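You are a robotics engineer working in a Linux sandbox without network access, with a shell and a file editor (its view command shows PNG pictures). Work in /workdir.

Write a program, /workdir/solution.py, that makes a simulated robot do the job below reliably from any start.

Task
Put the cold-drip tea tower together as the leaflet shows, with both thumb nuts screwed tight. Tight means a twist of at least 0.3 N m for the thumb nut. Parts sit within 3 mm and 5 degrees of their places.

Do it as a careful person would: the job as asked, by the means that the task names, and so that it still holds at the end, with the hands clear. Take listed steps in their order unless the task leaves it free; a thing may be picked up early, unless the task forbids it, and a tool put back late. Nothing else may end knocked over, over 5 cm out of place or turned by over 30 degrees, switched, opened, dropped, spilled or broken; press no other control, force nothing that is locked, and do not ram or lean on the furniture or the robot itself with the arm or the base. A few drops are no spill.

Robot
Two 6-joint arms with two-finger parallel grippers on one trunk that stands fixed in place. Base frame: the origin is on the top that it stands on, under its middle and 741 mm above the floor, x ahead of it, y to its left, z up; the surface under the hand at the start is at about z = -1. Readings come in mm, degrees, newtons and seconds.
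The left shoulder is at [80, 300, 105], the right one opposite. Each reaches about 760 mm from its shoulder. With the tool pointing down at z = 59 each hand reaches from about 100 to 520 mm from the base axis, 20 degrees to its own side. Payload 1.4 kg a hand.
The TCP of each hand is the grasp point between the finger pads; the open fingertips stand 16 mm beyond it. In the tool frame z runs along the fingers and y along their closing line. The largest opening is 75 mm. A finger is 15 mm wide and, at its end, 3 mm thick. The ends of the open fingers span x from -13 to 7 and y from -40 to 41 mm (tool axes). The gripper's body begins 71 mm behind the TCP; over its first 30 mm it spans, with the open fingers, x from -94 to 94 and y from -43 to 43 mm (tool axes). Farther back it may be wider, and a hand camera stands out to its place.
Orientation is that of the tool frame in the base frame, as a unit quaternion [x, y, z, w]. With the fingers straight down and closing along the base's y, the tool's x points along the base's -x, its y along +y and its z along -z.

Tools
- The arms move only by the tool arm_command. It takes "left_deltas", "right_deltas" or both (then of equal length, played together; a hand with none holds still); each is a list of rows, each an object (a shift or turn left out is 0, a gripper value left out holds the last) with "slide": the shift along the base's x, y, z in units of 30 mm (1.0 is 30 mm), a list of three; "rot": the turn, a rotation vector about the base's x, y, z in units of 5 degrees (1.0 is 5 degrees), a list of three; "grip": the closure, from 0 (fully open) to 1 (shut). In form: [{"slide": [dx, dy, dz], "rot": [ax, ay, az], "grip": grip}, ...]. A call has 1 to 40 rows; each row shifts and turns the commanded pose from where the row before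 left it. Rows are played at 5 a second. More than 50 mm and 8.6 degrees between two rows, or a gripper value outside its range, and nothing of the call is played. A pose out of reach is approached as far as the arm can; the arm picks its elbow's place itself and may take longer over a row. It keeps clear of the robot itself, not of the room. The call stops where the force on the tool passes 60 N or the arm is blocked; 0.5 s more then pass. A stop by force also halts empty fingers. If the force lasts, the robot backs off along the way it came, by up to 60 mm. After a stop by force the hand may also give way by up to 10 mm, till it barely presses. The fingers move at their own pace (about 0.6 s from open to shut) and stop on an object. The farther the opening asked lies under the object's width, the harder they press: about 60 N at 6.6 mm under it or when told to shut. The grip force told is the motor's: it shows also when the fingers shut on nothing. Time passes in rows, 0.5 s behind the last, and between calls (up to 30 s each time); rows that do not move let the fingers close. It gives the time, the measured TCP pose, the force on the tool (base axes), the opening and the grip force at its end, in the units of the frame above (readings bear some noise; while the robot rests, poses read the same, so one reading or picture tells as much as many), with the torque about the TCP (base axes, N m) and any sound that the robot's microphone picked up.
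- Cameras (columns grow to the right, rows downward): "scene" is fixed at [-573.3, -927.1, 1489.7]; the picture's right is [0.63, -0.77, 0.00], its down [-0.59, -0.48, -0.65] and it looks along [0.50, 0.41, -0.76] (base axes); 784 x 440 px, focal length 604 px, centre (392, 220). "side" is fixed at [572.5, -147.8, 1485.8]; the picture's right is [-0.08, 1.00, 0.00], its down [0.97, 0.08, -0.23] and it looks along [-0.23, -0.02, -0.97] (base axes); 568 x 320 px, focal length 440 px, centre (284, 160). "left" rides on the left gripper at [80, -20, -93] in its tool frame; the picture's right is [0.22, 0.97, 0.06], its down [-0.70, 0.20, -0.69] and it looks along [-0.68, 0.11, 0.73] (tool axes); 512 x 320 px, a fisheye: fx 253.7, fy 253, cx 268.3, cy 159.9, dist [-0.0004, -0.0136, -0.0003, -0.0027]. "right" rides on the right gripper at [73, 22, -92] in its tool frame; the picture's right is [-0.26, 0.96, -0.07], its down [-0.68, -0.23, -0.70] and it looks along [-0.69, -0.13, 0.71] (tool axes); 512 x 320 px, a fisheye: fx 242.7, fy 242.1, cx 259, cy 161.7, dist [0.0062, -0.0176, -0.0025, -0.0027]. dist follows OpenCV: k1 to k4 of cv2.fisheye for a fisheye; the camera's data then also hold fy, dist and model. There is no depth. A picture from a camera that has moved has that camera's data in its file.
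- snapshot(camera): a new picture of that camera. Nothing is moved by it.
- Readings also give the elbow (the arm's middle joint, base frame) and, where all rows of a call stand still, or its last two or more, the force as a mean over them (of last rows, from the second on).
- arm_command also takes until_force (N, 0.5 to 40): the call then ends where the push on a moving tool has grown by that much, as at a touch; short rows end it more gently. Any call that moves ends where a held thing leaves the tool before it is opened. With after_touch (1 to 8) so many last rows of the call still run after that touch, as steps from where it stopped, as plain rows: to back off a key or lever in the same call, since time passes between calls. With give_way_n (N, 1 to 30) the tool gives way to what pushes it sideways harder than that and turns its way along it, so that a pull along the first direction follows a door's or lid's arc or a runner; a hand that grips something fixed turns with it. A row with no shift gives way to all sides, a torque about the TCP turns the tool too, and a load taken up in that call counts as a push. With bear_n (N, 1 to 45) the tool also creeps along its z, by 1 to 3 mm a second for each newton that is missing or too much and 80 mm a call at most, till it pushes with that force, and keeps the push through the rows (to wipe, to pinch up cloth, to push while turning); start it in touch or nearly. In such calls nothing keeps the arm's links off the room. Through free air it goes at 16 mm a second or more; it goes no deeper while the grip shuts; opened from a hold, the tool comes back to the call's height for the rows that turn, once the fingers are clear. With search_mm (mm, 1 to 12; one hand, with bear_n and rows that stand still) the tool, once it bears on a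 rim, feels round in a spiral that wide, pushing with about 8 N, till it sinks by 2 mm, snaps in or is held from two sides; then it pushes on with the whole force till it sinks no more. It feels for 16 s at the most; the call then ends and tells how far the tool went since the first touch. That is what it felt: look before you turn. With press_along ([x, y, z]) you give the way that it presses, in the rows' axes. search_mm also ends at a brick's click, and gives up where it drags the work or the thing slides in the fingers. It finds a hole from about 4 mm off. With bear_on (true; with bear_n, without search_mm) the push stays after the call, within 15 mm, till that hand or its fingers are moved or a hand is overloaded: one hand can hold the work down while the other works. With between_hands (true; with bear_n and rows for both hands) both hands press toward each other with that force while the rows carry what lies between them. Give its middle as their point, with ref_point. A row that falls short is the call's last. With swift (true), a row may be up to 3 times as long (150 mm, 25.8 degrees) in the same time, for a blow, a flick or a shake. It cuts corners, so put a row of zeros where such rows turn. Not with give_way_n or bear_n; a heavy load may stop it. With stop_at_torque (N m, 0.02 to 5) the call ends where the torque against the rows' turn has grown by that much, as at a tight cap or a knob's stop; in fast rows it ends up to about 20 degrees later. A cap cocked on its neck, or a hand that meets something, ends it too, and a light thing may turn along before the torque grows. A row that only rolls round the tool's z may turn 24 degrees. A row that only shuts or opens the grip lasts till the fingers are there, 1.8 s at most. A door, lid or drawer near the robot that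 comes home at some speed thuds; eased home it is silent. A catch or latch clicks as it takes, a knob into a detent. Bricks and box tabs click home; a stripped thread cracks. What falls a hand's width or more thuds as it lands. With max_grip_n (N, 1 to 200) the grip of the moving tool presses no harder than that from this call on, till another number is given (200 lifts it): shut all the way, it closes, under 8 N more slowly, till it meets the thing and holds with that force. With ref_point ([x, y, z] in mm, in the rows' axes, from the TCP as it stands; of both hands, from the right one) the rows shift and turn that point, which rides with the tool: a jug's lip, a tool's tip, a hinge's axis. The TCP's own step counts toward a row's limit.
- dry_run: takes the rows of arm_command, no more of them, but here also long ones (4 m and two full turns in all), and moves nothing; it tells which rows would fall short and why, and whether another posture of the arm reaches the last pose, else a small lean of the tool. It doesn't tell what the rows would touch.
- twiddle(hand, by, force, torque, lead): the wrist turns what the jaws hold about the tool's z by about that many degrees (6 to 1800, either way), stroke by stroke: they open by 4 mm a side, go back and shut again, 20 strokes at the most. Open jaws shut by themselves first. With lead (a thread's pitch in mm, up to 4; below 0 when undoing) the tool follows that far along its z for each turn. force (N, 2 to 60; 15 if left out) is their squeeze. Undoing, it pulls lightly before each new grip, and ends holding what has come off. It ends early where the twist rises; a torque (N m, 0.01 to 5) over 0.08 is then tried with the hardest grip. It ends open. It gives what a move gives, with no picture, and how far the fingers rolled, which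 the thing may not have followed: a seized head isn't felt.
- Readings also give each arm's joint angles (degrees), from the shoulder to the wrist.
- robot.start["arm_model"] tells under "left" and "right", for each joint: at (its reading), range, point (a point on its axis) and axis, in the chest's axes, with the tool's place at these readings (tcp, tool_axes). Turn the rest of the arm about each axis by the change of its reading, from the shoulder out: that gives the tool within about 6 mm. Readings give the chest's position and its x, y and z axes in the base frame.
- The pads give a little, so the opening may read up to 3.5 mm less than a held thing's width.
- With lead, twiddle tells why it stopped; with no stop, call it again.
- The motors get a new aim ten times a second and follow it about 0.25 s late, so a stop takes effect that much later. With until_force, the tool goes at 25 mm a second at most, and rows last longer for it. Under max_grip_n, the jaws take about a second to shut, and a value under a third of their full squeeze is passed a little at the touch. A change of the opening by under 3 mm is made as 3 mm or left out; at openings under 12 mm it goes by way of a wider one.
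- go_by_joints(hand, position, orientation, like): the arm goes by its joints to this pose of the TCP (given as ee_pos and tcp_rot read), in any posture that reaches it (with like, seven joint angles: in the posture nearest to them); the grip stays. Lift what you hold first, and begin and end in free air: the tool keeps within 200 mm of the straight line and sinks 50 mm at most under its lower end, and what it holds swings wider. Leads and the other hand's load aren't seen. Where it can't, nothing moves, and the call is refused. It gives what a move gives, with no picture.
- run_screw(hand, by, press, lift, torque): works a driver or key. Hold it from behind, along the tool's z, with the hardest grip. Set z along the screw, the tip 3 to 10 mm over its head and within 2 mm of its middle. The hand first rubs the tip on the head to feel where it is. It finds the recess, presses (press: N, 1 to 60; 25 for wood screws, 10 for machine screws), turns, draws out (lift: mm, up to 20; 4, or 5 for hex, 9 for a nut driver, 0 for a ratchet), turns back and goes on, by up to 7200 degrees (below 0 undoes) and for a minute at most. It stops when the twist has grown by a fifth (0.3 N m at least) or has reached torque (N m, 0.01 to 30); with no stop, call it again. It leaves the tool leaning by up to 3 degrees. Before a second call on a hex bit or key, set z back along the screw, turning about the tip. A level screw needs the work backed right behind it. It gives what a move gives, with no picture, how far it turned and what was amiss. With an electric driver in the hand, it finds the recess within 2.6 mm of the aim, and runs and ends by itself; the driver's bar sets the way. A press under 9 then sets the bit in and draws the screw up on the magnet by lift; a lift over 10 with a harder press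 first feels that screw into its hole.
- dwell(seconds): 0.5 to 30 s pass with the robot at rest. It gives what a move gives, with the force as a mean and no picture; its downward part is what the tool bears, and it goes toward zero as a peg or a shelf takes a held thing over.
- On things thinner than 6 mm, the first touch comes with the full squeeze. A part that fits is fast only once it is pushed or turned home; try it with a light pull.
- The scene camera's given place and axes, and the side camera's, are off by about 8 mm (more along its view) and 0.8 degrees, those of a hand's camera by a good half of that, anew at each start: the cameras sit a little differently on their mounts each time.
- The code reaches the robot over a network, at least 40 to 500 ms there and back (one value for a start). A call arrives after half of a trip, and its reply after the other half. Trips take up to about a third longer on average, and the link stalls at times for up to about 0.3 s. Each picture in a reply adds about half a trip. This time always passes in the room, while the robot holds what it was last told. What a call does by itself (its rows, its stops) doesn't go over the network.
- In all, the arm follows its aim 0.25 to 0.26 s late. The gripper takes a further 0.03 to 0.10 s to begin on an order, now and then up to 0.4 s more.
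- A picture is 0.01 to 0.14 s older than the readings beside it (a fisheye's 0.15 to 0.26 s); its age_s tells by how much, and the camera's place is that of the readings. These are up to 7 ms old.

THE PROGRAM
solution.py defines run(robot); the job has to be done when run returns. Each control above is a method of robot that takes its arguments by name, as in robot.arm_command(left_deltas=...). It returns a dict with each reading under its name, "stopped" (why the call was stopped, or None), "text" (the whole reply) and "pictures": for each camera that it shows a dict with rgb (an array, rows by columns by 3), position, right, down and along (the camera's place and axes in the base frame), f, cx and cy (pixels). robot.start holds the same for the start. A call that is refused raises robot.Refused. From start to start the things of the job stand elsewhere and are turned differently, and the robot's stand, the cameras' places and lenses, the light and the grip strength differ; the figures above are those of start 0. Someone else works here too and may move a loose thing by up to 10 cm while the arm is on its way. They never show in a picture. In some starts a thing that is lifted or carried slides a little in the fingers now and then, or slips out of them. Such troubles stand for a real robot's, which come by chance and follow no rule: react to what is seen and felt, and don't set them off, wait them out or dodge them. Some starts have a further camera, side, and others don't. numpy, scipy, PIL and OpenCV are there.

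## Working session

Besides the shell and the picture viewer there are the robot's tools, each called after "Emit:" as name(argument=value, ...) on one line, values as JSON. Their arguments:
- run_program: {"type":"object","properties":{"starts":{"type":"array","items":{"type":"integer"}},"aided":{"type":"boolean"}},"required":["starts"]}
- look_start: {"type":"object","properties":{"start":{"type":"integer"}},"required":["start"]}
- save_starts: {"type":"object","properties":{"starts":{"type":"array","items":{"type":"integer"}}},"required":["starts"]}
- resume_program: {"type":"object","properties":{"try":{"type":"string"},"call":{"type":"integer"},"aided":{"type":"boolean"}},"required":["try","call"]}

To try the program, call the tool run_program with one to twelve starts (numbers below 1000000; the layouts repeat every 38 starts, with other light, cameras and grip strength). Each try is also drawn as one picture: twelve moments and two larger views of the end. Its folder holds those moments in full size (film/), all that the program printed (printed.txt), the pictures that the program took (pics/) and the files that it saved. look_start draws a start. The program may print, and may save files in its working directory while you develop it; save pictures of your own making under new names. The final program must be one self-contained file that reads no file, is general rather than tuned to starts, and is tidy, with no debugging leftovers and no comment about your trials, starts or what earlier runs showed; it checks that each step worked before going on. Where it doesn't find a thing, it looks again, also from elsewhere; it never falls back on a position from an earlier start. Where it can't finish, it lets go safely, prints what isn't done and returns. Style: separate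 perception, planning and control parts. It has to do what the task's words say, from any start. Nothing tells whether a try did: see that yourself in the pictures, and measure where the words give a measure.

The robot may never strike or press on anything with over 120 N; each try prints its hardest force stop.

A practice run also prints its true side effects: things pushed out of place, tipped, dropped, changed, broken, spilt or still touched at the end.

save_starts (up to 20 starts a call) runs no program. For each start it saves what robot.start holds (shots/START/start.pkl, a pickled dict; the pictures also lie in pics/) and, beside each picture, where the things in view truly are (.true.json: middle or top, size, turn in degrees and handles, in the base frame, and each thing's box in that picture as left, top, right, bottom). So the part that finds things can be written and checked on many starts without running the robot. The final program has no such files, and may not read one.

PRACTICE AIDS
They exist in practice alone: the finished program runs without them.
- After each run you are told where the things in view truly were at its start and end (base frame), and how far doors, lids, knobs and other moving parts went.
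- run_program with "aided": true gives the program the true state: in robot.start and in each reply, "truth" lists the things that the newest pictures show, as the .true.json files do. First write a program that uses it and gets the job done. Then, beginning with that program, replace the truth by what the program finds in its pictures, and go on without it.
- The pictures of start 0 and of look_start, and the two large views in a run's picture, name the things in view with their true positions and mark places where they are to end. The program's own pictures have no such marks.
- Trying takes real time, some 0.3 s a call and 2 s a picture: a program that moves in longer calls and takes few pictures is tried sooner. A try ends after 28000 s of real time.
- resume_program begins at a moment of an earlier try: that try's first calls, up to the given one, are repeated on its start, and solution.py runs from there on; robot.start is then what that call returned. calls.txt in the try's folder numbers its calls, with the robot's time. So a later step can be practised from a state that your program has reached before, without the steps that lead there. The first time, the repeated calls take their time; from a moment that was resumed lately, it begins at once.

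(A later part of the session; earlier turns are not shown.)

```bash
cd /workdir && cat src/s_control.py src/t_scout.py src/o_viewpoints.py
```

```text
# =============================================================================
# Control: moving the arms and taking pictures
# =============================================================================

class Arm:
    """Moves one arm to true poses, making up for the lag of its soft joints."""

    LAG = np.array([0.1, 0.1, 0.08, 0.2, 0.25, 0.25]) * DEG
    MOST_ROWS = 40

    def __init__(self, robot, belief, hand):
        self.robot, self.belief, self.hand, self.model = robot, belief, hand, belief.models[hand]
        self.reply, self.command = robot.start, self.model.rest
        self.read_joints, self.slack, self.lag = self.model.rest_joints, 0.0, np.zeros(6)

    @property
    def joints(self):
        return self.read_joints + self.slack * np.eye(6)[0]

    @property
    def tool(self):
        return self.belief.tool(self.hand, self.joints)

    @property
    def gap(self):
        return self.reply[self.hand + "_finger_gap"]

    @property
    def twist(self):
        """The torque against a clockwise turn, seen from above."""
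        return self.reply[self.hand + "_moment"][2]

    def note(self, tool, passed=()):
        """Takes in a pose as read; the first joint, which bears no weight, trails within its play."""
        q = self.model.solve(tool)[0]
        for change in np.diff([self.read_joints[0], *passed, q[0]]):
            self.slack = np.clip(self.slack - change, -ArmModel.PLAY[0], ArmModel.PLAY[0])
        self.belief.arm_moved(self.hand, joint_distance(q, self.read_joints))
        self.read_joints = q

    def send(self, rows, passed=(), **options):
        """Plays rows and tells whether all of them ran."""
        try:
            self.reply = self.robot.arm_command(**{self.hand + "_deltas": rows}, **options)
        except self.robot.Refused as refusal:
            self.command = read_pose(self.reply, self.hand)
            raise Trouble(f"the robot refused a move: {refusal}") from refusal
        self.note(read_pose(self.reply, self.hand), passed)
        if self.reply["stopped"] or "out of reach" in self.reply["text"]:
            self.command, self.lag = read_pose(self.reply, self.hand), np.zeros(6)
            return False
        return True

    def rests_freely(self):
        """An arm in free air shows where its command lies, which a stop of either arm may have changed."""
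        step = step_between(self.command, self.model.tool(self.read_joints + self.lag))
        self.command = nudged(self.command, step * (0.3 if norm(step[:3]) + 200 * norm(step[3:]) < 7 else 0.9))

    def play(self, joints, **options):
        """Passes through postures, one a row, and tells whether it got to the last."""
        bias = self.model.solve(self.command)[0] - self.joints - self.lag
        bias, before, aims = np.clip(bias, -1.5 * DEG, 1.5 * DEG), self.joints, []
        for q in joints:
            self.lag = np.clip(self.lag + 0.7 * (q - before), -self.LAG, self.LAG)
            bias, before = bias * np.exp(-joint_distance(q, before) / 60), q
            aims.append(q + self.lag + bias)
        rows, command = [], self.command
        for aim in self.model.tool(aims):
            step, command = step_between(command, aim), aim
            count = 1 + int(max(norm(step[:3]) / 49, norm(step[3:]) / (8.5 * DEG)))
            rows += count * [{"slide": (step[:3] / count / 30).tolist(), "rot": (step[3:] / count / (5 * DEG)).tolist()}]
        self.command = command
        return all(self.send(rows[i:i + self.MOST_ROWS], joints[i:i + self.MOST_ROWS - 1, 0], **options)
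                   for i in range(0, len(rows), self.MOST_ROWS))

    def glide(self, goal, pace=5.0, **options):
        """Moves the tool in a straight line and tells whether it got there."""
        start = self.tool
        step = step_between(start, goal)
        count = 1 + int(max(norm(step[:3]), 100 * norm(step[3:])) / pace)
        return self.trace(nudged(start, np.outer(np.arange(1, count + 1) / count, step)), **options)

    def trace(self, tools, **options):
        joints, room = self.belief.joints_for(self.hand, tools)
        if room.min() < -2 * DEG:
            raise Trouble(f"a move is out of the {self.hand} arm's reach")
        return self.play(joints, **options)

    def settle(self, goal, tolerance, point=PAD, tries=4):
        """Corrects the pose until a point of the tool reads within a tolerance of its goal."""
        for _ in range(tries):
            if norm((apply(self.tool, point) - apply(goal, point)) * [1, 1, 0.4]) < tolerance:
                break
            self.glide(nudged(self.tool, 0.75 * step_between(self.tool, goal)))

    def open_to(self, gap):
        self.send([{"grip": float(np.clip(1 - gap / 75, 0, 1))}])

    def shut(self, squeeze):
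        self.send([{"grip": 1.0}], max_grip_n=squeeze)


class Rig:
    """Both arms and their cameras, with all that is known about the scene."""

    SETTLING_TIME = 0.4

    def __init__(self, robot):
        self.robot, self.belief = robot, Belief(robot.start)
        self.tracker, self.heaps = Tracker(self.belief), {"room": unknown_room()}
        self.arms = {hand: Arm(robot, self.belief, hand) for hand in HANDS}
        self.lenses = {hand: Lens(robot.start["pictures"][hand]) for hand in HANDS}
        self.finger_looks = dict.fromkeys(HANDS, 4)

    @property
    def joints(self):
        return {hand: arm.joints for hand, arm in self.arms.items()}

    def frame(self, part):
        return self.belief.frame(part, self.joints)

    def held(self, hand):
        return next((part for part in self.belief.kit if part.carrier == hand), None)

    def workspace(self, hand):
        return Workspace(self.belief, list(self.heaps.values()), hand, self.joints)

    def planner(self, variety=0):
        return Planner([self.workspace(hand).with_other(parked(other_hand(hand))) for hand in HANDS], variety)

    def go(self, hand, goal):
        """Takes an arm, with what it holds, to a posture."""
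        arm, part = self.arms[hand], self.held(hand)
        if joint_distance(arm.joints, goal) < 12:
            return
        load = moved(self.belief.local(part), part.shape.body * self.belief.scale) if part else None
        path = self.workspace(hand).path(arm.joints, goal, arm.gap, load)
        if path is None:
            raise Trouble(f"there is no clear way for the {hand} arm")
        if not arm.play(path):
            raise Trouble(f"the {hand} arm was stopped on its way: {arm.reply['stopped']}")
        arm.rests_freely()

    def reach(self, hand, tool):
        q, room = self.belief.joints_for(hand, tool)
        if room < -1 * DEG:
            raise Trouble(f"a pose is out of the {hand} arm's reach")
        self.go(hand, q)

    def park(self, hand):
        self.go(hand, parked(hand))

    def withdraw(self, hand):
        """Takes open fingers away from what they stand at, by the clearest straight way."""
        arm, space = self.arms[hand], self.workspace(hand)
        ways = np.array(ways_out(arm.tool))
        tools = shifted(arm.tool, np.r_[ways, (ways[:1] + ways[1:]) / 2][:, None] * np.linspace(0.2, 1.8, 9)[:, None])
        q, room = self.belief.joints_for(hand, tools)
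        margins = space.margins(q.reshape(-1, 6), arm.gap) + [0, 0, 0, 0, 20, 20]
        margins = np.where(room > 0, margins.min(1).reshape(room.shape), -99)
        merit = 3 * np.minimum.accumulate(margins, 1).clip(None, 4) + margins.clip(None, 20) + 0.1 * np.arange(9)
        arm.glide(tools.reshape(-1, 4, 4)[merit.argmax()])

    def view(self, hand, picture=None):
        return View(hand, self.lenses[hand], self.joints, {name: arm.gap for name, arm in self.arms.items()}, picture)

    def look(self, hand, unsure=()):
        """Takes a picture and brings the belief up to date with it."""
        time.sleep(self.SETTLING_TIME)
        arm, shot = self.arms[hand], self.robot.snapshot(camera=hand)["pictures"][hand]
        arm.note(camera_pose(shot) @ inverse(arm.model.bracket))
        view = self.view(hand, Picture(shot["rgb"]))
        if self.finger_looks[hand]:
            self.tracker.fit(view, [FINGERS])
            self.finger_looks[hand] -= int(view.match(FINGERS).seen)
        self.tracker.update(view, unsure)
        return view


# =============================================================================
# Control: looking round
# =============================================================================

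class Gone(Trouble):
    """A part is not where it was believed to be."""

    def __init__(self, part):
        super().__init__(f"the {part.kind} is not where it was")
        self.part = part


class Scout:
    """Takes the hand cameras over the table to find the parts and the free room."""

    WHOLE_TABLE = grid((30, -700), (660, 720), 45).reshape(-1, 3)
    TALLEST_PART = 105.0

    def __init__(self, rig):
        self.rig, self.belief, self.tracker = rig, rig.belief, rig.tracker
        self.views, self.rng = [], np.random.default_rng(0)

    def sweep(self, hand, spots, most, least_gain, views, unsure=()):
        """Takes pictures of spots from new places for as long as they add enough to the given views."""
        rig, views = self.rig, list(views)
        if not len(spots):
            return
        rig.park(other_hand(hand))
        viewpoints = Viewpoints(rig.workspace(hand), rig.view(hand), self.rng)
        for _ in range(most):
            posture, gain = viewpoints.best(spots, views, rig.joints[hand])
            if gain < least_gain:
                break
            rig.go(hand, posture)
            views.append(rig.look(hand, unsure))
            self.views.append(views[-1])

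    def sweep_both(self, spots, most, least_gain, border=0.0):
        for hand in sorted(HANDS, key=lambda hand: -joint_distance(self.rig.joints[hand], parked(hand))):
            own = spots[:, 1] * (1 if hand == "left" else -1) >= -border
            self.sweep(hand, spots[own], most, least_gain, self.views)

    def finder(self):
        return Finder(self.tracker, self.views)

    def survey(self):
        """Finds the base from high up, then the other parts from nearer by."""
        rig, belief = self.rig, self.belief
        for hand, arm in rig.arms.items():
            self.tracker.fit(rig.view(hand, Picture(rig.robot.start["pictures"][hand]["rgb"])), [FINGERS])
            arm.trace(rising(belief, hand, arm.joints), until_force=25)
            rig.park(hand)
        for most in (6, 3, 3):
            self.sweep_both(self.WHOLE_TABLE, most, 0, border=120)
            self.finder().locate([belief.base])
            if belief.base.located:
                break
        else:
            raise Trouble("the tower's base is nowhere to be seen")
        for hand in HANDS[::-1]:
            slab = apply(rig.frame(belief.base), grid((-120, -70), (120, 70), 35).reshape(-1, 3) + SLAB_TOP * EZ)
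            self.sweep(hand, slab, 3, 0.12 * len(slab), [view for view in self.views if view.hand == hand])
        rig.heaps["unseen parts"] = Heap(True, self.TALLEST_PART, self.TALLEST_PART)
        self.search(belief.kit[1:], self.WHOLE_TABLE, measure_room=True)
        self.review()
        rig.heaps = {"room": measured_room(self.finder(), 30)}

    def search(self, parts, area, measure_room=False):
        """Looks closer at whatever stands in an area, and again from elsewhere, until the parts are found."""
        belief = self.belief
        small = [part for part in parts if part.shape.radius < 50]
        for attempt in range(4):
            finder = self.finder()
            finder.locate([part for part in parts if part not in small and not part.located])
            if measure_room:
                self.rig.heaps["room"] = measured_room(finder, 50)
            for part in small:
                part.carrier = None
            if attempt:
                open_ground = at_cells(self.rig.heaps["room"].side, area) > -60
                self.sweep_both(area[open_ground], 3, 0)
            sites = [frame[:3, 3] for frame in self.finder().guesses("nut")[:len(small)]]
            sites += [belief.frame(part)[:3, 3] for part in parts if part.located and part.kind == "board"]
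            around = np.r_[np.c_[arc(45)[::28, :2], np.zeros(6)], [[0, 0, 95]]]
            self.sweep_both((np.reshape(sites, (-1, 1, 3)) + around).reshape(-1, 3), 5, 0.2 * len(around))
            self.finder().locate([part for part in parts if part not in small and not part.located])
            self.finder().locate(small)
            if all(part.located for part in parts):
                return
        raise Trouble("not to be seen: " + ", ".join(part.kind for part in parts if not part.located))

    def confirm(self, hand, part):
        """Looks at a part from up to three new places, until it shows."""
        spots, first = apply(self.rig.frame(part), part.shape.body[:, :3] * self.belief.scale), len(self.views)
        for _ in range(3):
            self.sweep(hand, spots, 1, 0, self.views[first:], [part])
            if self.views[-1].match(part).seen:
                return
        if Match.pooled([view.match(part) for view in self.views[first:]]).missed:
            raise Gone(part)

    def check_neighbours(self, hand, part):
        """Makes sure of the parts around one, as far as they did not show in the last pictures."""
        for other in self.belief.parts:
            near = norm((self.rig.frame(other) - self.rig.frame(part))[:3, 3]) < 170 + part.shape.radius
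            if near and other.carrier == TABLE and other.misses:
                self.confirm(hand, other)

    def find_again(self, part, last_seen):
        """Looks round the place from which a part has gone."""
        rig, belief = self.rig, self.belief
        reach = 130 + part.shape.radius
        parts = [each for each in belief.parts if (part.kind, each.kind, each.carrier) == ("board", "sleeve", TABLE)]
        height = 350 if part is belief.base else self.TALLEST_PART
        for each in [part] + parts:
            each.carrier = None
        rig.heaps["unseen parts"] = Heap(norm((CELLS - last_seen)[..., :2]) < reach, height, height)
        area = grid(last_seen[:2] - reach, last_seen[:2] + reach, reach / 4).reshape(-1, 3)
        self.views = []
        try:
            self.sweep_both(area, 3, 0.08 * len(area), border=100)
            self.search([part] + parts, 2 * area - last_seen * [1, 1, 0])
        finally:
            del rig.heaps["unseen parts"]

    def review(self):
        """Goes through all views once more, now that it is known what they show."""
        belief = self.belief
        belief.covariance = np.diag(belief.SPREAD ** 2) / 4
        for part in belief.parts:
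            belief.loosen(part, on_table(2, 1 * DEG))
        for view in self.views[::-1]:
            belief.arm_moved(view.hand, np.inf)
            self.tracker.fit(view, belief.parts)
        for hand in HANDS:
            for view in [view for view in self.views if view.hand == hand][-4:]:
                self.tracker.fit(view, [FINGERS])


# =============================================================================
# Planning: where to look from
# =============================================================================

def parked(hand):
    return np.array([50 if hand == "left" else -50, -22, 70, 55, 0, 0]) * DEG


def rising(belief, hand, q):
    """Tool poses that take a hand straight up and, near the top, tip it forward about its camera."""
    tool = belief.tool(hand, q)
    eye, axis = (tool @ belief.mount(hand))[:3, 3], turn_about(EZ, q[0]) @ -EY
    return np.array([shifted(swung(tool, eye, axis * np.interp(z, [240, 360], [0, 55 * DEG])), (z - eye[2]) * EZ)
                     for z in np.linspace(eye[2], 360, 16)[1:]])


def spot_qualities(belief, view, spots):
    camera = view.camera(belief)
    return view.unblocked(belief, apply(inverse(camera), spots)) * view_quality(spots - camera[:3, 3])


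class Viewpoints:
    """A choice of clear postures from which a hand's camera looks down on the table."""

    def __init__(self, space, here, rng):
        self.belief, self.here, hand = space.belief, here, space.hand
        q = rng.uniform(np.array([-120, -50, 20, -82, -72, -110]) * DEG,
                        np.array([120, 70, 150, 82, 72, 110]) * DEG, (25000, 6))
        tools = self.belief.tool(hand, q)
        cameras = tools @ self.belief.mount(hand)
        usable = cameras[:, 2, :3] @ unit([0, -0.3, 1]) < -0.6
        usable &= (np.abs(cameras[:, :3, 3] - (280, 0, 370)) < (270, 600, 190)).all(1)
        usable = np.flatnonzero(np.isfinite(space.strain(tools, here.gaps[hand], usable)))
        usable = usable[(space.margins(q[usable], here.gaps[hand]) > space.ON_THE_WAY[:6] + 6).all(1)]
        self.postures, self.cameras = q[usable], cameras[usable]

    def best(self, spots, views, start):
        """The posture that best shows the spots which the views so far show least, and its gain."""
        belief, here, eyes = self.belief, self.here, self.cameras[:, :3, 3]
        need, fresh = np.ones(len(spots)), np.exp(-joint_distance(self.postures, start) / 4000)
        for view in views:
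            need *= np.exp(-spot_qualities(belief, view, spots))
            fresh *= np.minimum(norm(eyes - view.camera(belief)[:3, 3]) / 100, 1)
        shown = past_the_hand(here.lens, belief.mount(here.hand), here.gaps[here.hand],
                              apply(inverse(self.cameras), spots))
        hopes = fresh * ((shown * (1 - np.exp(-view_quality(spots - eyes[:, None])))) @ need)
        gains = {}
        for i in np.argsort(-hopes)[:40]:
            view = View(here.hand, here.lens, {**here.joints, here.hand: self.postures[i]}, here.gaps)
            gains[i] = fresh[i] * (1 - np.exp(-spot_qualities(belief, view, spots))) @ need
        choice = max(gains, key=gains.get)
        return self.postures[choice], gains[choice]
```

```bash
cd /workdir && cat src/m_paths.py src/n_plans.py
```

```text
# =============================================================================
# Planning: obstacles and paths
# =============================================================================

def sphere_distance(points, spheres):
    """The distance from each point to the nearest of some spheres."""
    centres = spheres[..., :3]
    square = (norm(points)[..., None] ** 2 - 2 * points @ centres.swapaxes(-1, -2)
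              + norm(centres)[..., None, :] ** 2)
    return (np.sqrt(np.abs(square)) - spheres[..., None, :, 3]).min(-1)


class Workspace:
    """What one arm has to keep clear of: table, parts, trunk, other arm, itself and the room's heaps."""

    # The room for fingertips, fingers, palm with camera, arm, hand against own arm, and all against heaps.
    NEEDED = np.array([0.5, 1.5, 3.0, 12.0, 10.0, 1.0])
    WELCOME = np.array([4.0, 6.0, 10.0, 20.0, 15.0, 12.0])
    # The further room for these on the way; then for a carried part, for it against heaps,
    # for both over the table, and for the joints.
    ON_THE_WAY = np.array([24, 24, 24, 18, 4, 12, 24, 12, 115, 0.0])
    FAR = 70.0

    def __init__(self, belief, heaps, hand, joints):
        self.belief, self.heaps, self.hand = belief, heaps, hand
        self.frames = {part: belief.frame(part, joints) for part in belief.parts if part.carrier != hand}
        self.spheres = self.robot_spheres(joints[other_hand(hand)])

    def robot_spheres(self, other_joints):
        links = self.belief.links(other_hand(self.hand), other_joints)
        return np.r_[TRUNK_BODY, np.r_[arm_body(links), moved(links[-1], ROUGH_HAND_BODY)] + [0, 0, 0, 8]]

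    def with_other(self, joints):
        """This workspace with the other arm in another posture."""
        other = copy.copy(self)
        other.spheres = self.robot_spheres(joints)
        return other

    def changed(self, frames):
        """This workspace with some parts elsewhere, or (for None) without them."""
        other = copy.copy(self)
        other.frames = {part: at for part, at in {**self.frames, **frames}.items() if at is not None}
        return other

    def room(self, spheres):
        """The distances from each sphere to the nearest solid and to the nearest heap."""
        points, scale = spheres[..., :3].reshape(-1, 3), self.belief.scale
        best = np.minimum(foot_distance(points), sphere_distance(points, self.spheres))
        best = np.minimum(best, points[:, 2] - self.belief.level)
        for part, frame in self.frames.items():
            local = (points - frame[:3, 3]) @ frame[:3, :3] / scale
            near = (norm(local[:, :2]) < part.shape.radius + self.FAR) & (local[:, 2] < part.shape.height + self.FAR)
            if near.any():
                best[near] = np.minimum(best[near], scale * part.shape.distance(local[near]))
        heaps = np.min([heap.distance(points) for heap in self.heaps], 0)
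        return np.reshape([best, heaps], (2,) + spheres.shape[:-1]) - spheres[..., 3]

    def margins(self, q, gap):
        """For a stack of postures, the room of each piece of the arm beyond what it needs."""
        links, mount = self.belief.links(self.hand, q), self.belief.mount(self.hand)
        spheres = hand_body(gap, mount)
        hand, arm = moved(links[-1], spheres), arm_body(links)
        room, heaps = self.room(np.concatenate([hand, arm[:, 2:]], 1))
        group = np.full(room.shape[1], 3)
        group[:len(spheres)] = np.digitize(-spheres[:, 2], [0, 70])
        rough = hand[:, spheres[:, 3] > 9]
        rough = np.concatenate([rough, hand[:, [0, len(FINGER_BODY)]]], 1)
        own = (sphere_distance(rough[..., :3], arm[:, :13]) - rough[..., 3]).min(1)
        return np.stack([room[:, group == i].min(1) for i in range(4)] + [own, heaps.min(1)], 1) - self.NEEDED

    def strain(self, tools, gap, where=True):
        """How awkward it is to have the tool at these poses; infinite where it cannot be."""
        q, room = self.belief.joints_for(self.hand, tools)
        reached = np.flatnonzero((room > 0.5 * DEG) & where)
        cost = np.full(room.size, np.inf)
        for some in np.array_split(reached, len(reached) // 300 + 1) if len(reached) else []:
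            margins = self.margins(q.reshape(-1, 6)[some], gap)
            tight = np.exp(-margins.clip(0) / self.WELCOME).sum(1) + np.exp(-room.ravel()[some] / (5 * DEG))
            cost[some] = np.where(margins.min(1) > 0, tight, np.inf)
        return cost.reshape(room.shape)

    def clearance(self, q, gap, load):
        """The margins of postures on the way; load holds the spheres of a carried part in the tool frame."""
        model, carried = self.belief.models[self.hand], np.full((len(q), 2), 999.0)
        links = self.belief.links(self.hand, q)
        spheres = moved(links[-1], ROUGH_HAND_BODY if load is None else load)
        if load is not None:
            own = sphere_distance(spheres[..., :3], arm_body(links)[:, :13]) - spheres[..., 3]
            carried = np.minimum(self.room(spheres), own).min(2).T
        back, spare = model.solve(model.tool(q))
        spare = np.where(np.abs(back - q).max(1) < 1e-3, 300 * spare, -99)
        return np.c_[self.margins(q, gap), carried, spheres[..., 2].min(1), spare]

    def path(self, start, goal, gap, load=None):
        """A clear way between two postures as one posture for each row, slow where it is narrow."""
        clearance = functools.partial(self.clearance, gap=gap, load=load)
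        for share, slope, tries in ((1, 0.3, 250), (0.8, 0.15, 400), (0.5, 0.06, 600)):
            corners = PathFinder(clearance, start, goal, share * self.ON_THE_WAY, slope).find(tries)
            if corners is not None:
                line, bends = densified(corners)
                pace = np.clip(6 + 0.9 * clearance(line)[:, [0, 1, 2, 3, 6]].min(1), 6, 45 if load is None else 32)
                return timed(self.belief.models[self.hand], line, np.minimum(pace, 9 / (bends + 0.01)))
        return None


JOINT_LEVER = np.array([500.0, 500, 400, 260, 200, 130])


def joint_distance(a, b):
    """About how far the hand travels between two postures."""
    return norm((a - b) * JOINT_LEVER)


def densified(corners):
    """Closely spaced postures along a path, and how sharply it bends at each."""
    line = np.concatenate([corners[:1]] + [np.linspace(a, b, 2 + int(joint_distance(a, b) / 8))[1:]
                                           for a, b in zip(corners, corners[1:])])
    ways = unit(np.diff(line, axis=0) * JOINT_LEVER)
    return line, np.r_[1.3, norm(np.diff(ways, axis=0)), 1.3]


def timed(model, line, pace, speed_up=9.0):
    """Postures a row apart along a line, within a pace (mm a row) at each point and eased between them."""
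    tools = model.tool(line)
    steps = np.array([step_between(*pair) for pair in zip(tools, tools[1:])])
    lengths = np.max([norm(steps[:, :3]), 340 * norm(steps[:, 3:]), joint_distance(line[1:], line[:-1]) / 1.5], 0)
    along = np.r_[0, np.cumsum(lengths)]
    pace = np.sqrt((pace ** 2 + 2 * speed_up * np.abs(along - along[:, None])).min(1))
    rows = np.r_[0, np.cumsum(lengths * 2 / (pace[1:] + pace[:-1]))]
    ticks = np.linspace(0, rows[-1], 2 + int(rows[-1]))[1:]
    return np.array([np.interp(ticks, rows, joint) for joint in line.T]).T


class PathFinder:
    """Finds a joint path by growing trees from both ends, then shortens it."""

    def __init__(self, clearance, start, goal, margins, slope):
        self.clearance, self.margins, self.slope = clearance, margins, slope
        self.ends, self.rng = np.array([start, goal]), np.random.default_rng(0)
        self.end_room = clearance(self.ends) - 1

    def free(self, a, b):
        """The clear stretch from a towards b; less room is asked near the path's ends."""
        line = np.linspace(a, b, 2 + int(joint_distance(a, b) / 12))
        away = np.maximum(joint_distance(line[:, None], self.ends) - 15, 0)
        needed = np.minimum(self.margins, (self.end_room + self.slope * away[..., None]).min(1))
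        blocked = np.flatnonzero((self.clearance(line) < needed).any(1))
        return (True, b) if not len(blocked) else (False, line[max(blocked[0] - 2, 0)])

    def grow(self, tree, target):
        nodes = np.array([node for node, _ in tree])
        nearest = int(np.argmin(joint_distance(nodes, target)))
        reached, end = self.free(nodes[nearest], target)
        if not reached and joint_distance(end, nodes[nearest]) < 10:
            return None
        tree.append((end, nearest))
        return reached

    def find(self, tries):
        if self.free(*self.ends)[0]:
            return list(self.ends)
        trees = [[(end, -1)] for end in self.ends]
        for attempt in range(tries):
            near, far = trees[attempt % 2], trees[1 - attempt % 2]
            centre = near[self.rng.integers(len(near))][0]
            spread = self.rng.choice([40, 100, 220]) / JOINT_LEVER
            target = np.clip(self.rng.normal(centre, spread), Kinematics.LOW, Kinematics.HIGH)
            if self.grow(near, target) is not None and self.grow(far, near[-1][0]):
                return self.shorten(self.branch(trees[0])[::-1] + self.branch(trees[1])[1:])
        return None

    @staticmethod
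    def branch(tree):
        path, index = [], len(tree) - 1
        while index >= 0:
            node, index = tree[index]
            path.append(node)
        return path

    def shorten(self, path):
        for _ in range(40):
            if len(path) < 3:
                break
            i, j = np.sort(self.rng.choice(len(path) - 1, 2, replace=False))
            s, t = np.clip(self.rng.uniform(-0.3, 1.3, 2), 0, 1)
            a, b = path[i] + s * (path[i + 1] - path[i]), path[j] + t * (path[j + 1] - path[j])
            if self.free(a, b)[0]:
                path = path[:i + 1] + [a] * int(s > 0) + [b] * int(t < 1) + path[j + 1:]
        return path


# =============================================================================
# Planning: the leaflet's steps, grasps and transfers
# =============================================================================

# Where a part's foot ends in the base's frame (x, z), the height at which it meets
# its guide, and how well it has to be lined up there.
Step = collections.namedtuple("Step", "name kind x z entry tolerance")
LOWER_DECK = POST_TOP + SHELF_THICKNESS
UPPER_DECK = LOWER_DECK + SLEEVE_LENGTH + SHELF_THICKNESS
STEPS = [
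    Step("carafe", "carafe", 0, RECESS_FLOOR, SLAB_TOP, 0.8),
    Step("lower shelf", "shelf", 0, POST_TOP, ROD_TOP, 0.7),
    Step("short beaker", "short beaker", 0, LOWER_DECK - BEAKER_FOOT, LOWER_DECK, 0.8),
    Step("leaf press", "press", 0, LOWER_DECK + 3, LOWER_DECK + 51, 1.0),
    Step("first sleeve", "sleeve", -ROD_X, LOWER_DECK, ROD_TOP, 0.6),
    Step("second sleeve", "sleeve", ROD_X, LOWER_DECK, ROD_TOP, 0.6),
    Step("upper shelf", "shelf", 0, UPPER_DECK - SHELF_THICKNESS, ROD_TOP, 0.7),
    Step("first thumb nut", "nut", -ROD_X, ROD_TOP - 7, ROD_TOP, 0.6),
    Step("second thumb nut", "nut", ROD_X, ROD_TOP - 7, ROD_TOP, 0.6),
    Step("tall beaker", "tall beaker", 0, UPPER_DECK - BEAKER_FOOT, UPPER_DECK, 0.8),
    Step("lid", "lid", 0, UPPER_DECK + 71, UPPER_DECK + 79, 0.8)]

# A part's width between the pads, the heights on it that the fingertips may come down to,
# and the squeeze.
Handle = collections.namedtuple("Handle", "width heights squeeze")
HANDLES = {"carafe": Handle(39, (70,), 30), "shelf": Handle(20, (2,), 200),
           "short beaker": Handle(50, (30, 40), 30), "tall beaker": Handle(58, (36, 50, 64), 30),
           "press": Handle(14, (50,), 200), "lid": Handle(16, (17.5,), 200),
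           "sleeve": Handle(18, (24, 38), 200), "nut": Handle(28, (2.5,), 200),
           "base": Handle(18, (35, 55, 75), 200)}
STAND_OFF, LIFT, HOVER = 55.0, 36.0, 10.0
TILTS = np.arange(-55, 76, 5) * DEG
NUT_GRIP, NUT_TILTS, NUT_HEADINGS = 4 * EZ, np.arange(25, 70, 10) * DEG, np.arange(180, -181, -2.5) * DEG

Transfer = collections.namedtuple("Transfer", "cost hand part grasp site")
PostHold = collections.namedtuple("PostHold", "hand tool way_out")
Stroke = collections.namedtuple("Stroke", "hand tilt first last")


class Site(collections.namedtuple("Site", "carrier local drop tolerance")):
    """A place for a part on the base or the table, which it comes down to over some height."""

    def frame(self, belief):
        return belief.carrier_frame(self.carrier, None) @ self.local


def site_of(step, belief):
    return Site(belief.base, pose(np.array([step.x, 0, step.z]) * belief.scale),
                (step.entry - step.z) * belief.scale, step.tolerance)


def opening(kind, scale, spare):
    return min(HANDLES[kind].width * scale + (0.7 if kind == "shelf" else 1) * spare, 75)


def hold(point, heading, tilt):
    """The tool pose with the pads over a point and the fingertips at its height."""
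    rotation = tool_rotation(heading, tilt)
    tips = (FINGER_OUTLINE[1:5] @ rotation[2]).min()
    return pose(np.subtract(point, np.r_[(rotation @ PAD)[:2], tips]), rotation)


def spins(kind):
    """The turns about its axis that leave a part the same."""
    return upright((0, 0, 0), np.arange(0, 360, 180 if kind == "shelf" else 7.5) * DEG)


def holds(kind, scale):
    """Tool poses in a part's frame, and a cost for each."""
    if kind == "shelf":
        angles = np.array([45, 55, 65, 75, 90, 105, 115, 125, 135]) * DEG
        spots = [((26.8 * scale * np.cos(a), 26.8 * scale * np.sin(a), 2), a + side)
                 for a in angles for side in (-np.pi / 2, np.pi / 2)]
    else:
        spots = [((0, 0, height * scale), 0) for height in HANDLES[kind].heights]
    tools = np.array([hold(point, heading, tilt) for point, heading in spots for tilt in TILTS])
    return tools, np.tile(0.4 * (TILTS < 0) + 0.3 * (TILTS - 25 * DEG) ** 2, len(spots))


def backed(tools, distance):
    return shifted(tools, -distance * tools[..., :3, 2])


def worst_strain(stages, where=True):
    """The greatest strain over stages of (workspace, tool poses, opening)."""
    cost = np.where(where, np.zeros(stages[0][1].shape[:-2]), np.inf)
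    for space, tools, gap in stages:
        cost = np.maximum(cost, space.strain(tools, gap, np.isfinite(cost)))
    return cost


def ways_out(tools):
    """Shifts by which open fingers may leave a part: up, along themselves, or level."""
    along = tools[..., :3, 2]
    return [32 * EZ + 0 * along, -45 * along, -40 * unit(along * [1, 1, 0]) + 6 * EZ]


def pick_strain(space, part, tools, where=True):
    scale = space.belief.scale
    stages = [(space, backed(tools, d), opening(part.kind, scale, 20)) for d in (0, 20, STAND_OFF)]
    stages.append((space.changed({part: None}), shifted(tools, LIFT * EZ), opening(part.kind, scale, 0)))
    return worst_strain(stages, where)


def place_strain(space, part, site, tools, where=True):
    scale = space.belief.scale
    before, after = space.changed({part: None}), space.changed({part: site.frame(space.belief)})
    heights = np.linspace(site.drop + HOVER, 0, 2 + int(site.drop / 30))[:-1]
    stages = [(before, shifted(tools, z * EZ), opening(part.kind, scale, 0)) for z in heights]
    gap = opening(part.kind, scale, 14)
    cost = worst_strain(stages + [(after, tools, gap)], where)
    leave = [worst_strain([(after, shifted(tools, share * way), gap) for share in (1, 0.4)], np.isfinite(cost))
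             for way in ways_out(tools)]
    return np.maximum(cost, np.min(leave, 0))


def plan_transfer(space, part, site, whim):
    """The best way for one hand to take a part to a site; whim gives a random cost for each hold."""
    tools, liking = holds(part.kind, space.belief.scale)
    grasps, releases = (frame @ spins(part.kind) @ tools[:, None]
                        for frame in (space.frames[part], site.frame(space.belief)))
    reached = (space.belief.joints_for(space.hand, grasps)[1] > 0).any(1, keepdims=True)
    place = place_strain(space, part, site, releases, reached).min(1, keepdims=True)
    cost = liking[:, None] + place + pick_strain(space, part, grasps, np.isfinite(place)) + whim(grasps.shape[:2])
    return Transfer(cost.min(), space.hand, part, grasps.reshape(-1, 4, 4)[cost.argmin()], site)


def plan_release(space, part, site):
    """The strain and the tool pose for bringing a part to a site as it now sits in the hand."""
    tools = site.frame(space.belief) @ spins(part.kind) @ inverse(space.belief.local(part))
    cost = place_strain(space, part, site, tools)
    return cost.min(), tools[cost.argmin()]


def tool_for(part, local, goal, rotation):
    """The tool pose, turned about as given, that brings a held part to a goal."""
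    if part.kind == "shelf":
        return max(goal @ spins(part.kind) @ inverse(local), key=lambda tool: (tool[:3, :3] * rotation).sum())
    axis = np.cross(rotation @ local[:3, 2], goal[:3, 2])
    rotation = turn(unit(axis) * np.arcsin(min(norm(axis), 1))) @ rotation
    return pose(goal[:3, 3] - rotation @ local[:3, 3], rotation)


def free_sites(space, part, near):
    """Places on the table with room for a part and the fingers, the roomiest and nearest first."""
    belief = space.belief
    spots = grid((170, -480), (520, 480), 25).reshape(-1, 3)
    others = [each for each in belief.parts if each.carrier == TABLE and each is not part]
    room = np.min([beside_parts(belief, others, spots)] + [at_cells(heap.side, spots) for heap in space.heaps], 0)
    room = room - part.shape.radius * belief.scale
    merit = np.where(room > (12 if part.kind == "shelf" else 30), np.minimum(room, 90) - norm(spots - near) / 6, -np.inf)
    for _ in range(8):
        best = merit.argmax()
        if np.isfinite(merit[best]):
            for yaw in (0, 90, 45, 135) if part.kind == "shelf" else (0,):
                yield Site(TABLE, upright(spots[best], yaw * DEG), 0.0, 4.0)
        merit[norm(spots - spots[best]) < 90] = -np.inf


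class Planner:
    """Chooses hands and holds.  Each arm is planned for with the other one parked."""

    MIDDLE = np.array([320.0, 0.0, 0.0])

    def __init__(self, spaces, variety=0):
        self.spaces, self.belief = spaces, spaces[0].belief
        self.whim = functools.partial(np.random.default_rng(variety).uniform, 0, 0.4 * variety)

    def direct(self, parts, site, elsewhere=None):
        plans = [plan_transfer(space.changed(elsewhere or {}), part, site, self.whim)
                 for space in self.spaces for part in parts]
        return min(plans, key=lambda plan: plan.cost)

    def route(self, parts, site):
        """The first transfer on the way of one of these parts to a site: direct, or by way of the table."""
        best = self.direct(parts, site)
        for part in parts:
            for stop in free_sites(self.spaces[0], part, self.MIDDLE):
                if best.cost < 4.5:
                    break
                onward = self.direct([part], site, {part: stop.frame(self.belief)})
                if onward.cost + 2 < best.cost:
                    first = self.direct([part], stop)
                    best = min(best, first._replace(cost=max(first.cost, onward.cost) + 2), key=lambda plan: plan.cost)
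        return best if np.isfinite(best.cost) else None

    def post_holds(self, space, sides=(-ROD_X, ROD_X)):
        """Tool poses that hold a post of the base or a sleeve on it, their approaches and their strain."""
        belief = self.belief
        frame, gap = belief.frame(belief.base), opening("base", belief.scale, 20)
        sleeved = all(part.carrier is belief.base for part in belief.kit if part.kind == "sleeve")
        heights = HANDLES["base"].heights + (LOWER_DECK + 20, LOWER_DECK + 40) * sleeved
        tools = np.array([hold((0, 0, z * belief.scale), 0, tilt) for z in heights for tilt in np.r_[-55:90:10] * DEG])
        tools = np.array([frame @ pose(x * belief.scale * EX) @ spins("sleeve")[:, None] @ tools for x in sides])
        tools = tools.reshape(-1, 4, 4)
        there = space.strain(tools, gap)
        ways = np.array(ways_out(tools)[1:])
        costs = np.array([worst_strain([(space, shifted(tools, share * way), gap) for share in (1.3, 0.5)],
                                       np.isfinite(there)) for way in ways])
        return tools, 1.3 * ways[costs.argmin(0), np.arange(len(tools))], np.maximum(there, costs.min(0))

    def drag(self):
        """A hold on a post, and a clear shift that slides the base towards the middle of the table."""
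        belief, plans = self.belief, []
        frame = belief.frame(belief.base)
        others = [part for part in belief.parts if part.carrier == TABLE and part is not belief.base]
        outline = apply(frame, belief.scale * grid((-105, -60), (105, 60), 15).reshape(-1, 3))
        for space, angle in itertools.product(self.spaces, (0, -0.5, 0.5, -1, 1)):
            shift = 35 * turn_about(EZ, angle) @ unit((self.MIDDLE - frame[:3, 3]) * [1, 1, 0])
            if beside_parts(belief, others, outline + shift).min() > 10:
                tools, ways, cost = self.post_holds(space)
                tower = {part: shifted(at, shift) for part, at in space.frames.items() if part not in others}
                after = [(space.changed(tower), shifted(tools, shift + share * ways), 38) for share in (0, 1)]
                cost = cost + worst_strain(after, np.isfinite(cost)) + tools[:, 2, 3] / 100 + abs(angle)
                cost -= (tools[:, :3, 3] - frame[:3, 3]) @ unit(shift) / 100
                i = cost.argmin()
                plans.append((cost[i], PostHold(space.hand, tools[i], ways[i]), shift))
        cost, *plan = min(plans, key=lambda plan: plan[0], default=[np.inf])
        if not np.isfinite(cost):
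            raise Trouble("the tower is out of reach and cannot be pulled nearer")
        return plan

    def nut_centre(self, step):
        return apply(self.belief.frame(self.belief.base), np.array([step.x, 0, UPPER_DECK]) * self.belief.scale)

    def turns(self, space, step):
        """Tool poses on a step's nut for each tilt and heading, and which of them are clear."""
        centre = self.nut_centre(step) + NUT_GRIP
        turns = np.array([[hold(centre, heading, tilt) for heading in NUT_HEADINGS] for tilt in NUT_TILTS])
        stages = [(space, turns, 42), (space, shifted(turns, 25 * EZ), 42)]
        return turns, np.isfinite(worst_strain(stages, self.belief.joints_for(space.hand, turns)[1] > 2.5 * DEG))

    def strokes(self, space, turns, clear):
        """The longest stroke at each tilt, with its cost."""
        for tilt, strain in zip(NUT_TILTS, space.strain(turns, 42, clear)):
            run = longest_run(strain < 2.5)[:72]
            if len(run) > 12:
                yield strain[run].mean() + 100 / len(run), Stroke(space.hand, tilt, *NUT_HEADINGS[run[[0, -1]]])

    def free_stroke(self, step):
        """A long stroke of one hand on a step's nut."""
        plans = [plan for space in self.spaces for plan in self.strokes(space, *self.turns(space, step))]
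        return min(plans)[1] if plans else None

    def braced_stroke(self, step):
        """A hold of one hand on the tower, and a stroke of the other on a step's nut."""
        plans = []
        for space, other in (self.spaces, self.spaces[::-1]):
            turns, clear = self.turns(space, step)
            tools, ways, cost = self.post_holds(other)
            cost = cost + (norm((tools[:, :3, 3] - self.nut_centre(step))[:, :2]) < 50) + self.whim(len(cost))
            for _ in range(10 if clear.any() else 0):
                i = cost.argmin()
                if np.isfinite(cost[i]):
                    beside = space.with_other(self.belief.joints_for(other.hand, tools[i])[0])
                    plans += [(cost[i] + more, PostHold(other.hand, tools[i], ways[i]), stroke)
                              for more, stroke in self.strokes(beside, turns, clear)]
                cost[norm(backed(tools, 120)[:, :3, 3] - backed(tools[i], 120)[:3, 3]) < 60] = np.inf
        return min(plans, key=lambda plan: plan[0])[1:] if plans else None


def longest_run(flags):
    """The indices of the longest unbroken run of true values."""
    labels, count = ndimage.label(flags)
    return max((np.flatnonzero(labels == i + 1) for i in range(count)), key=len, default=[])
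```

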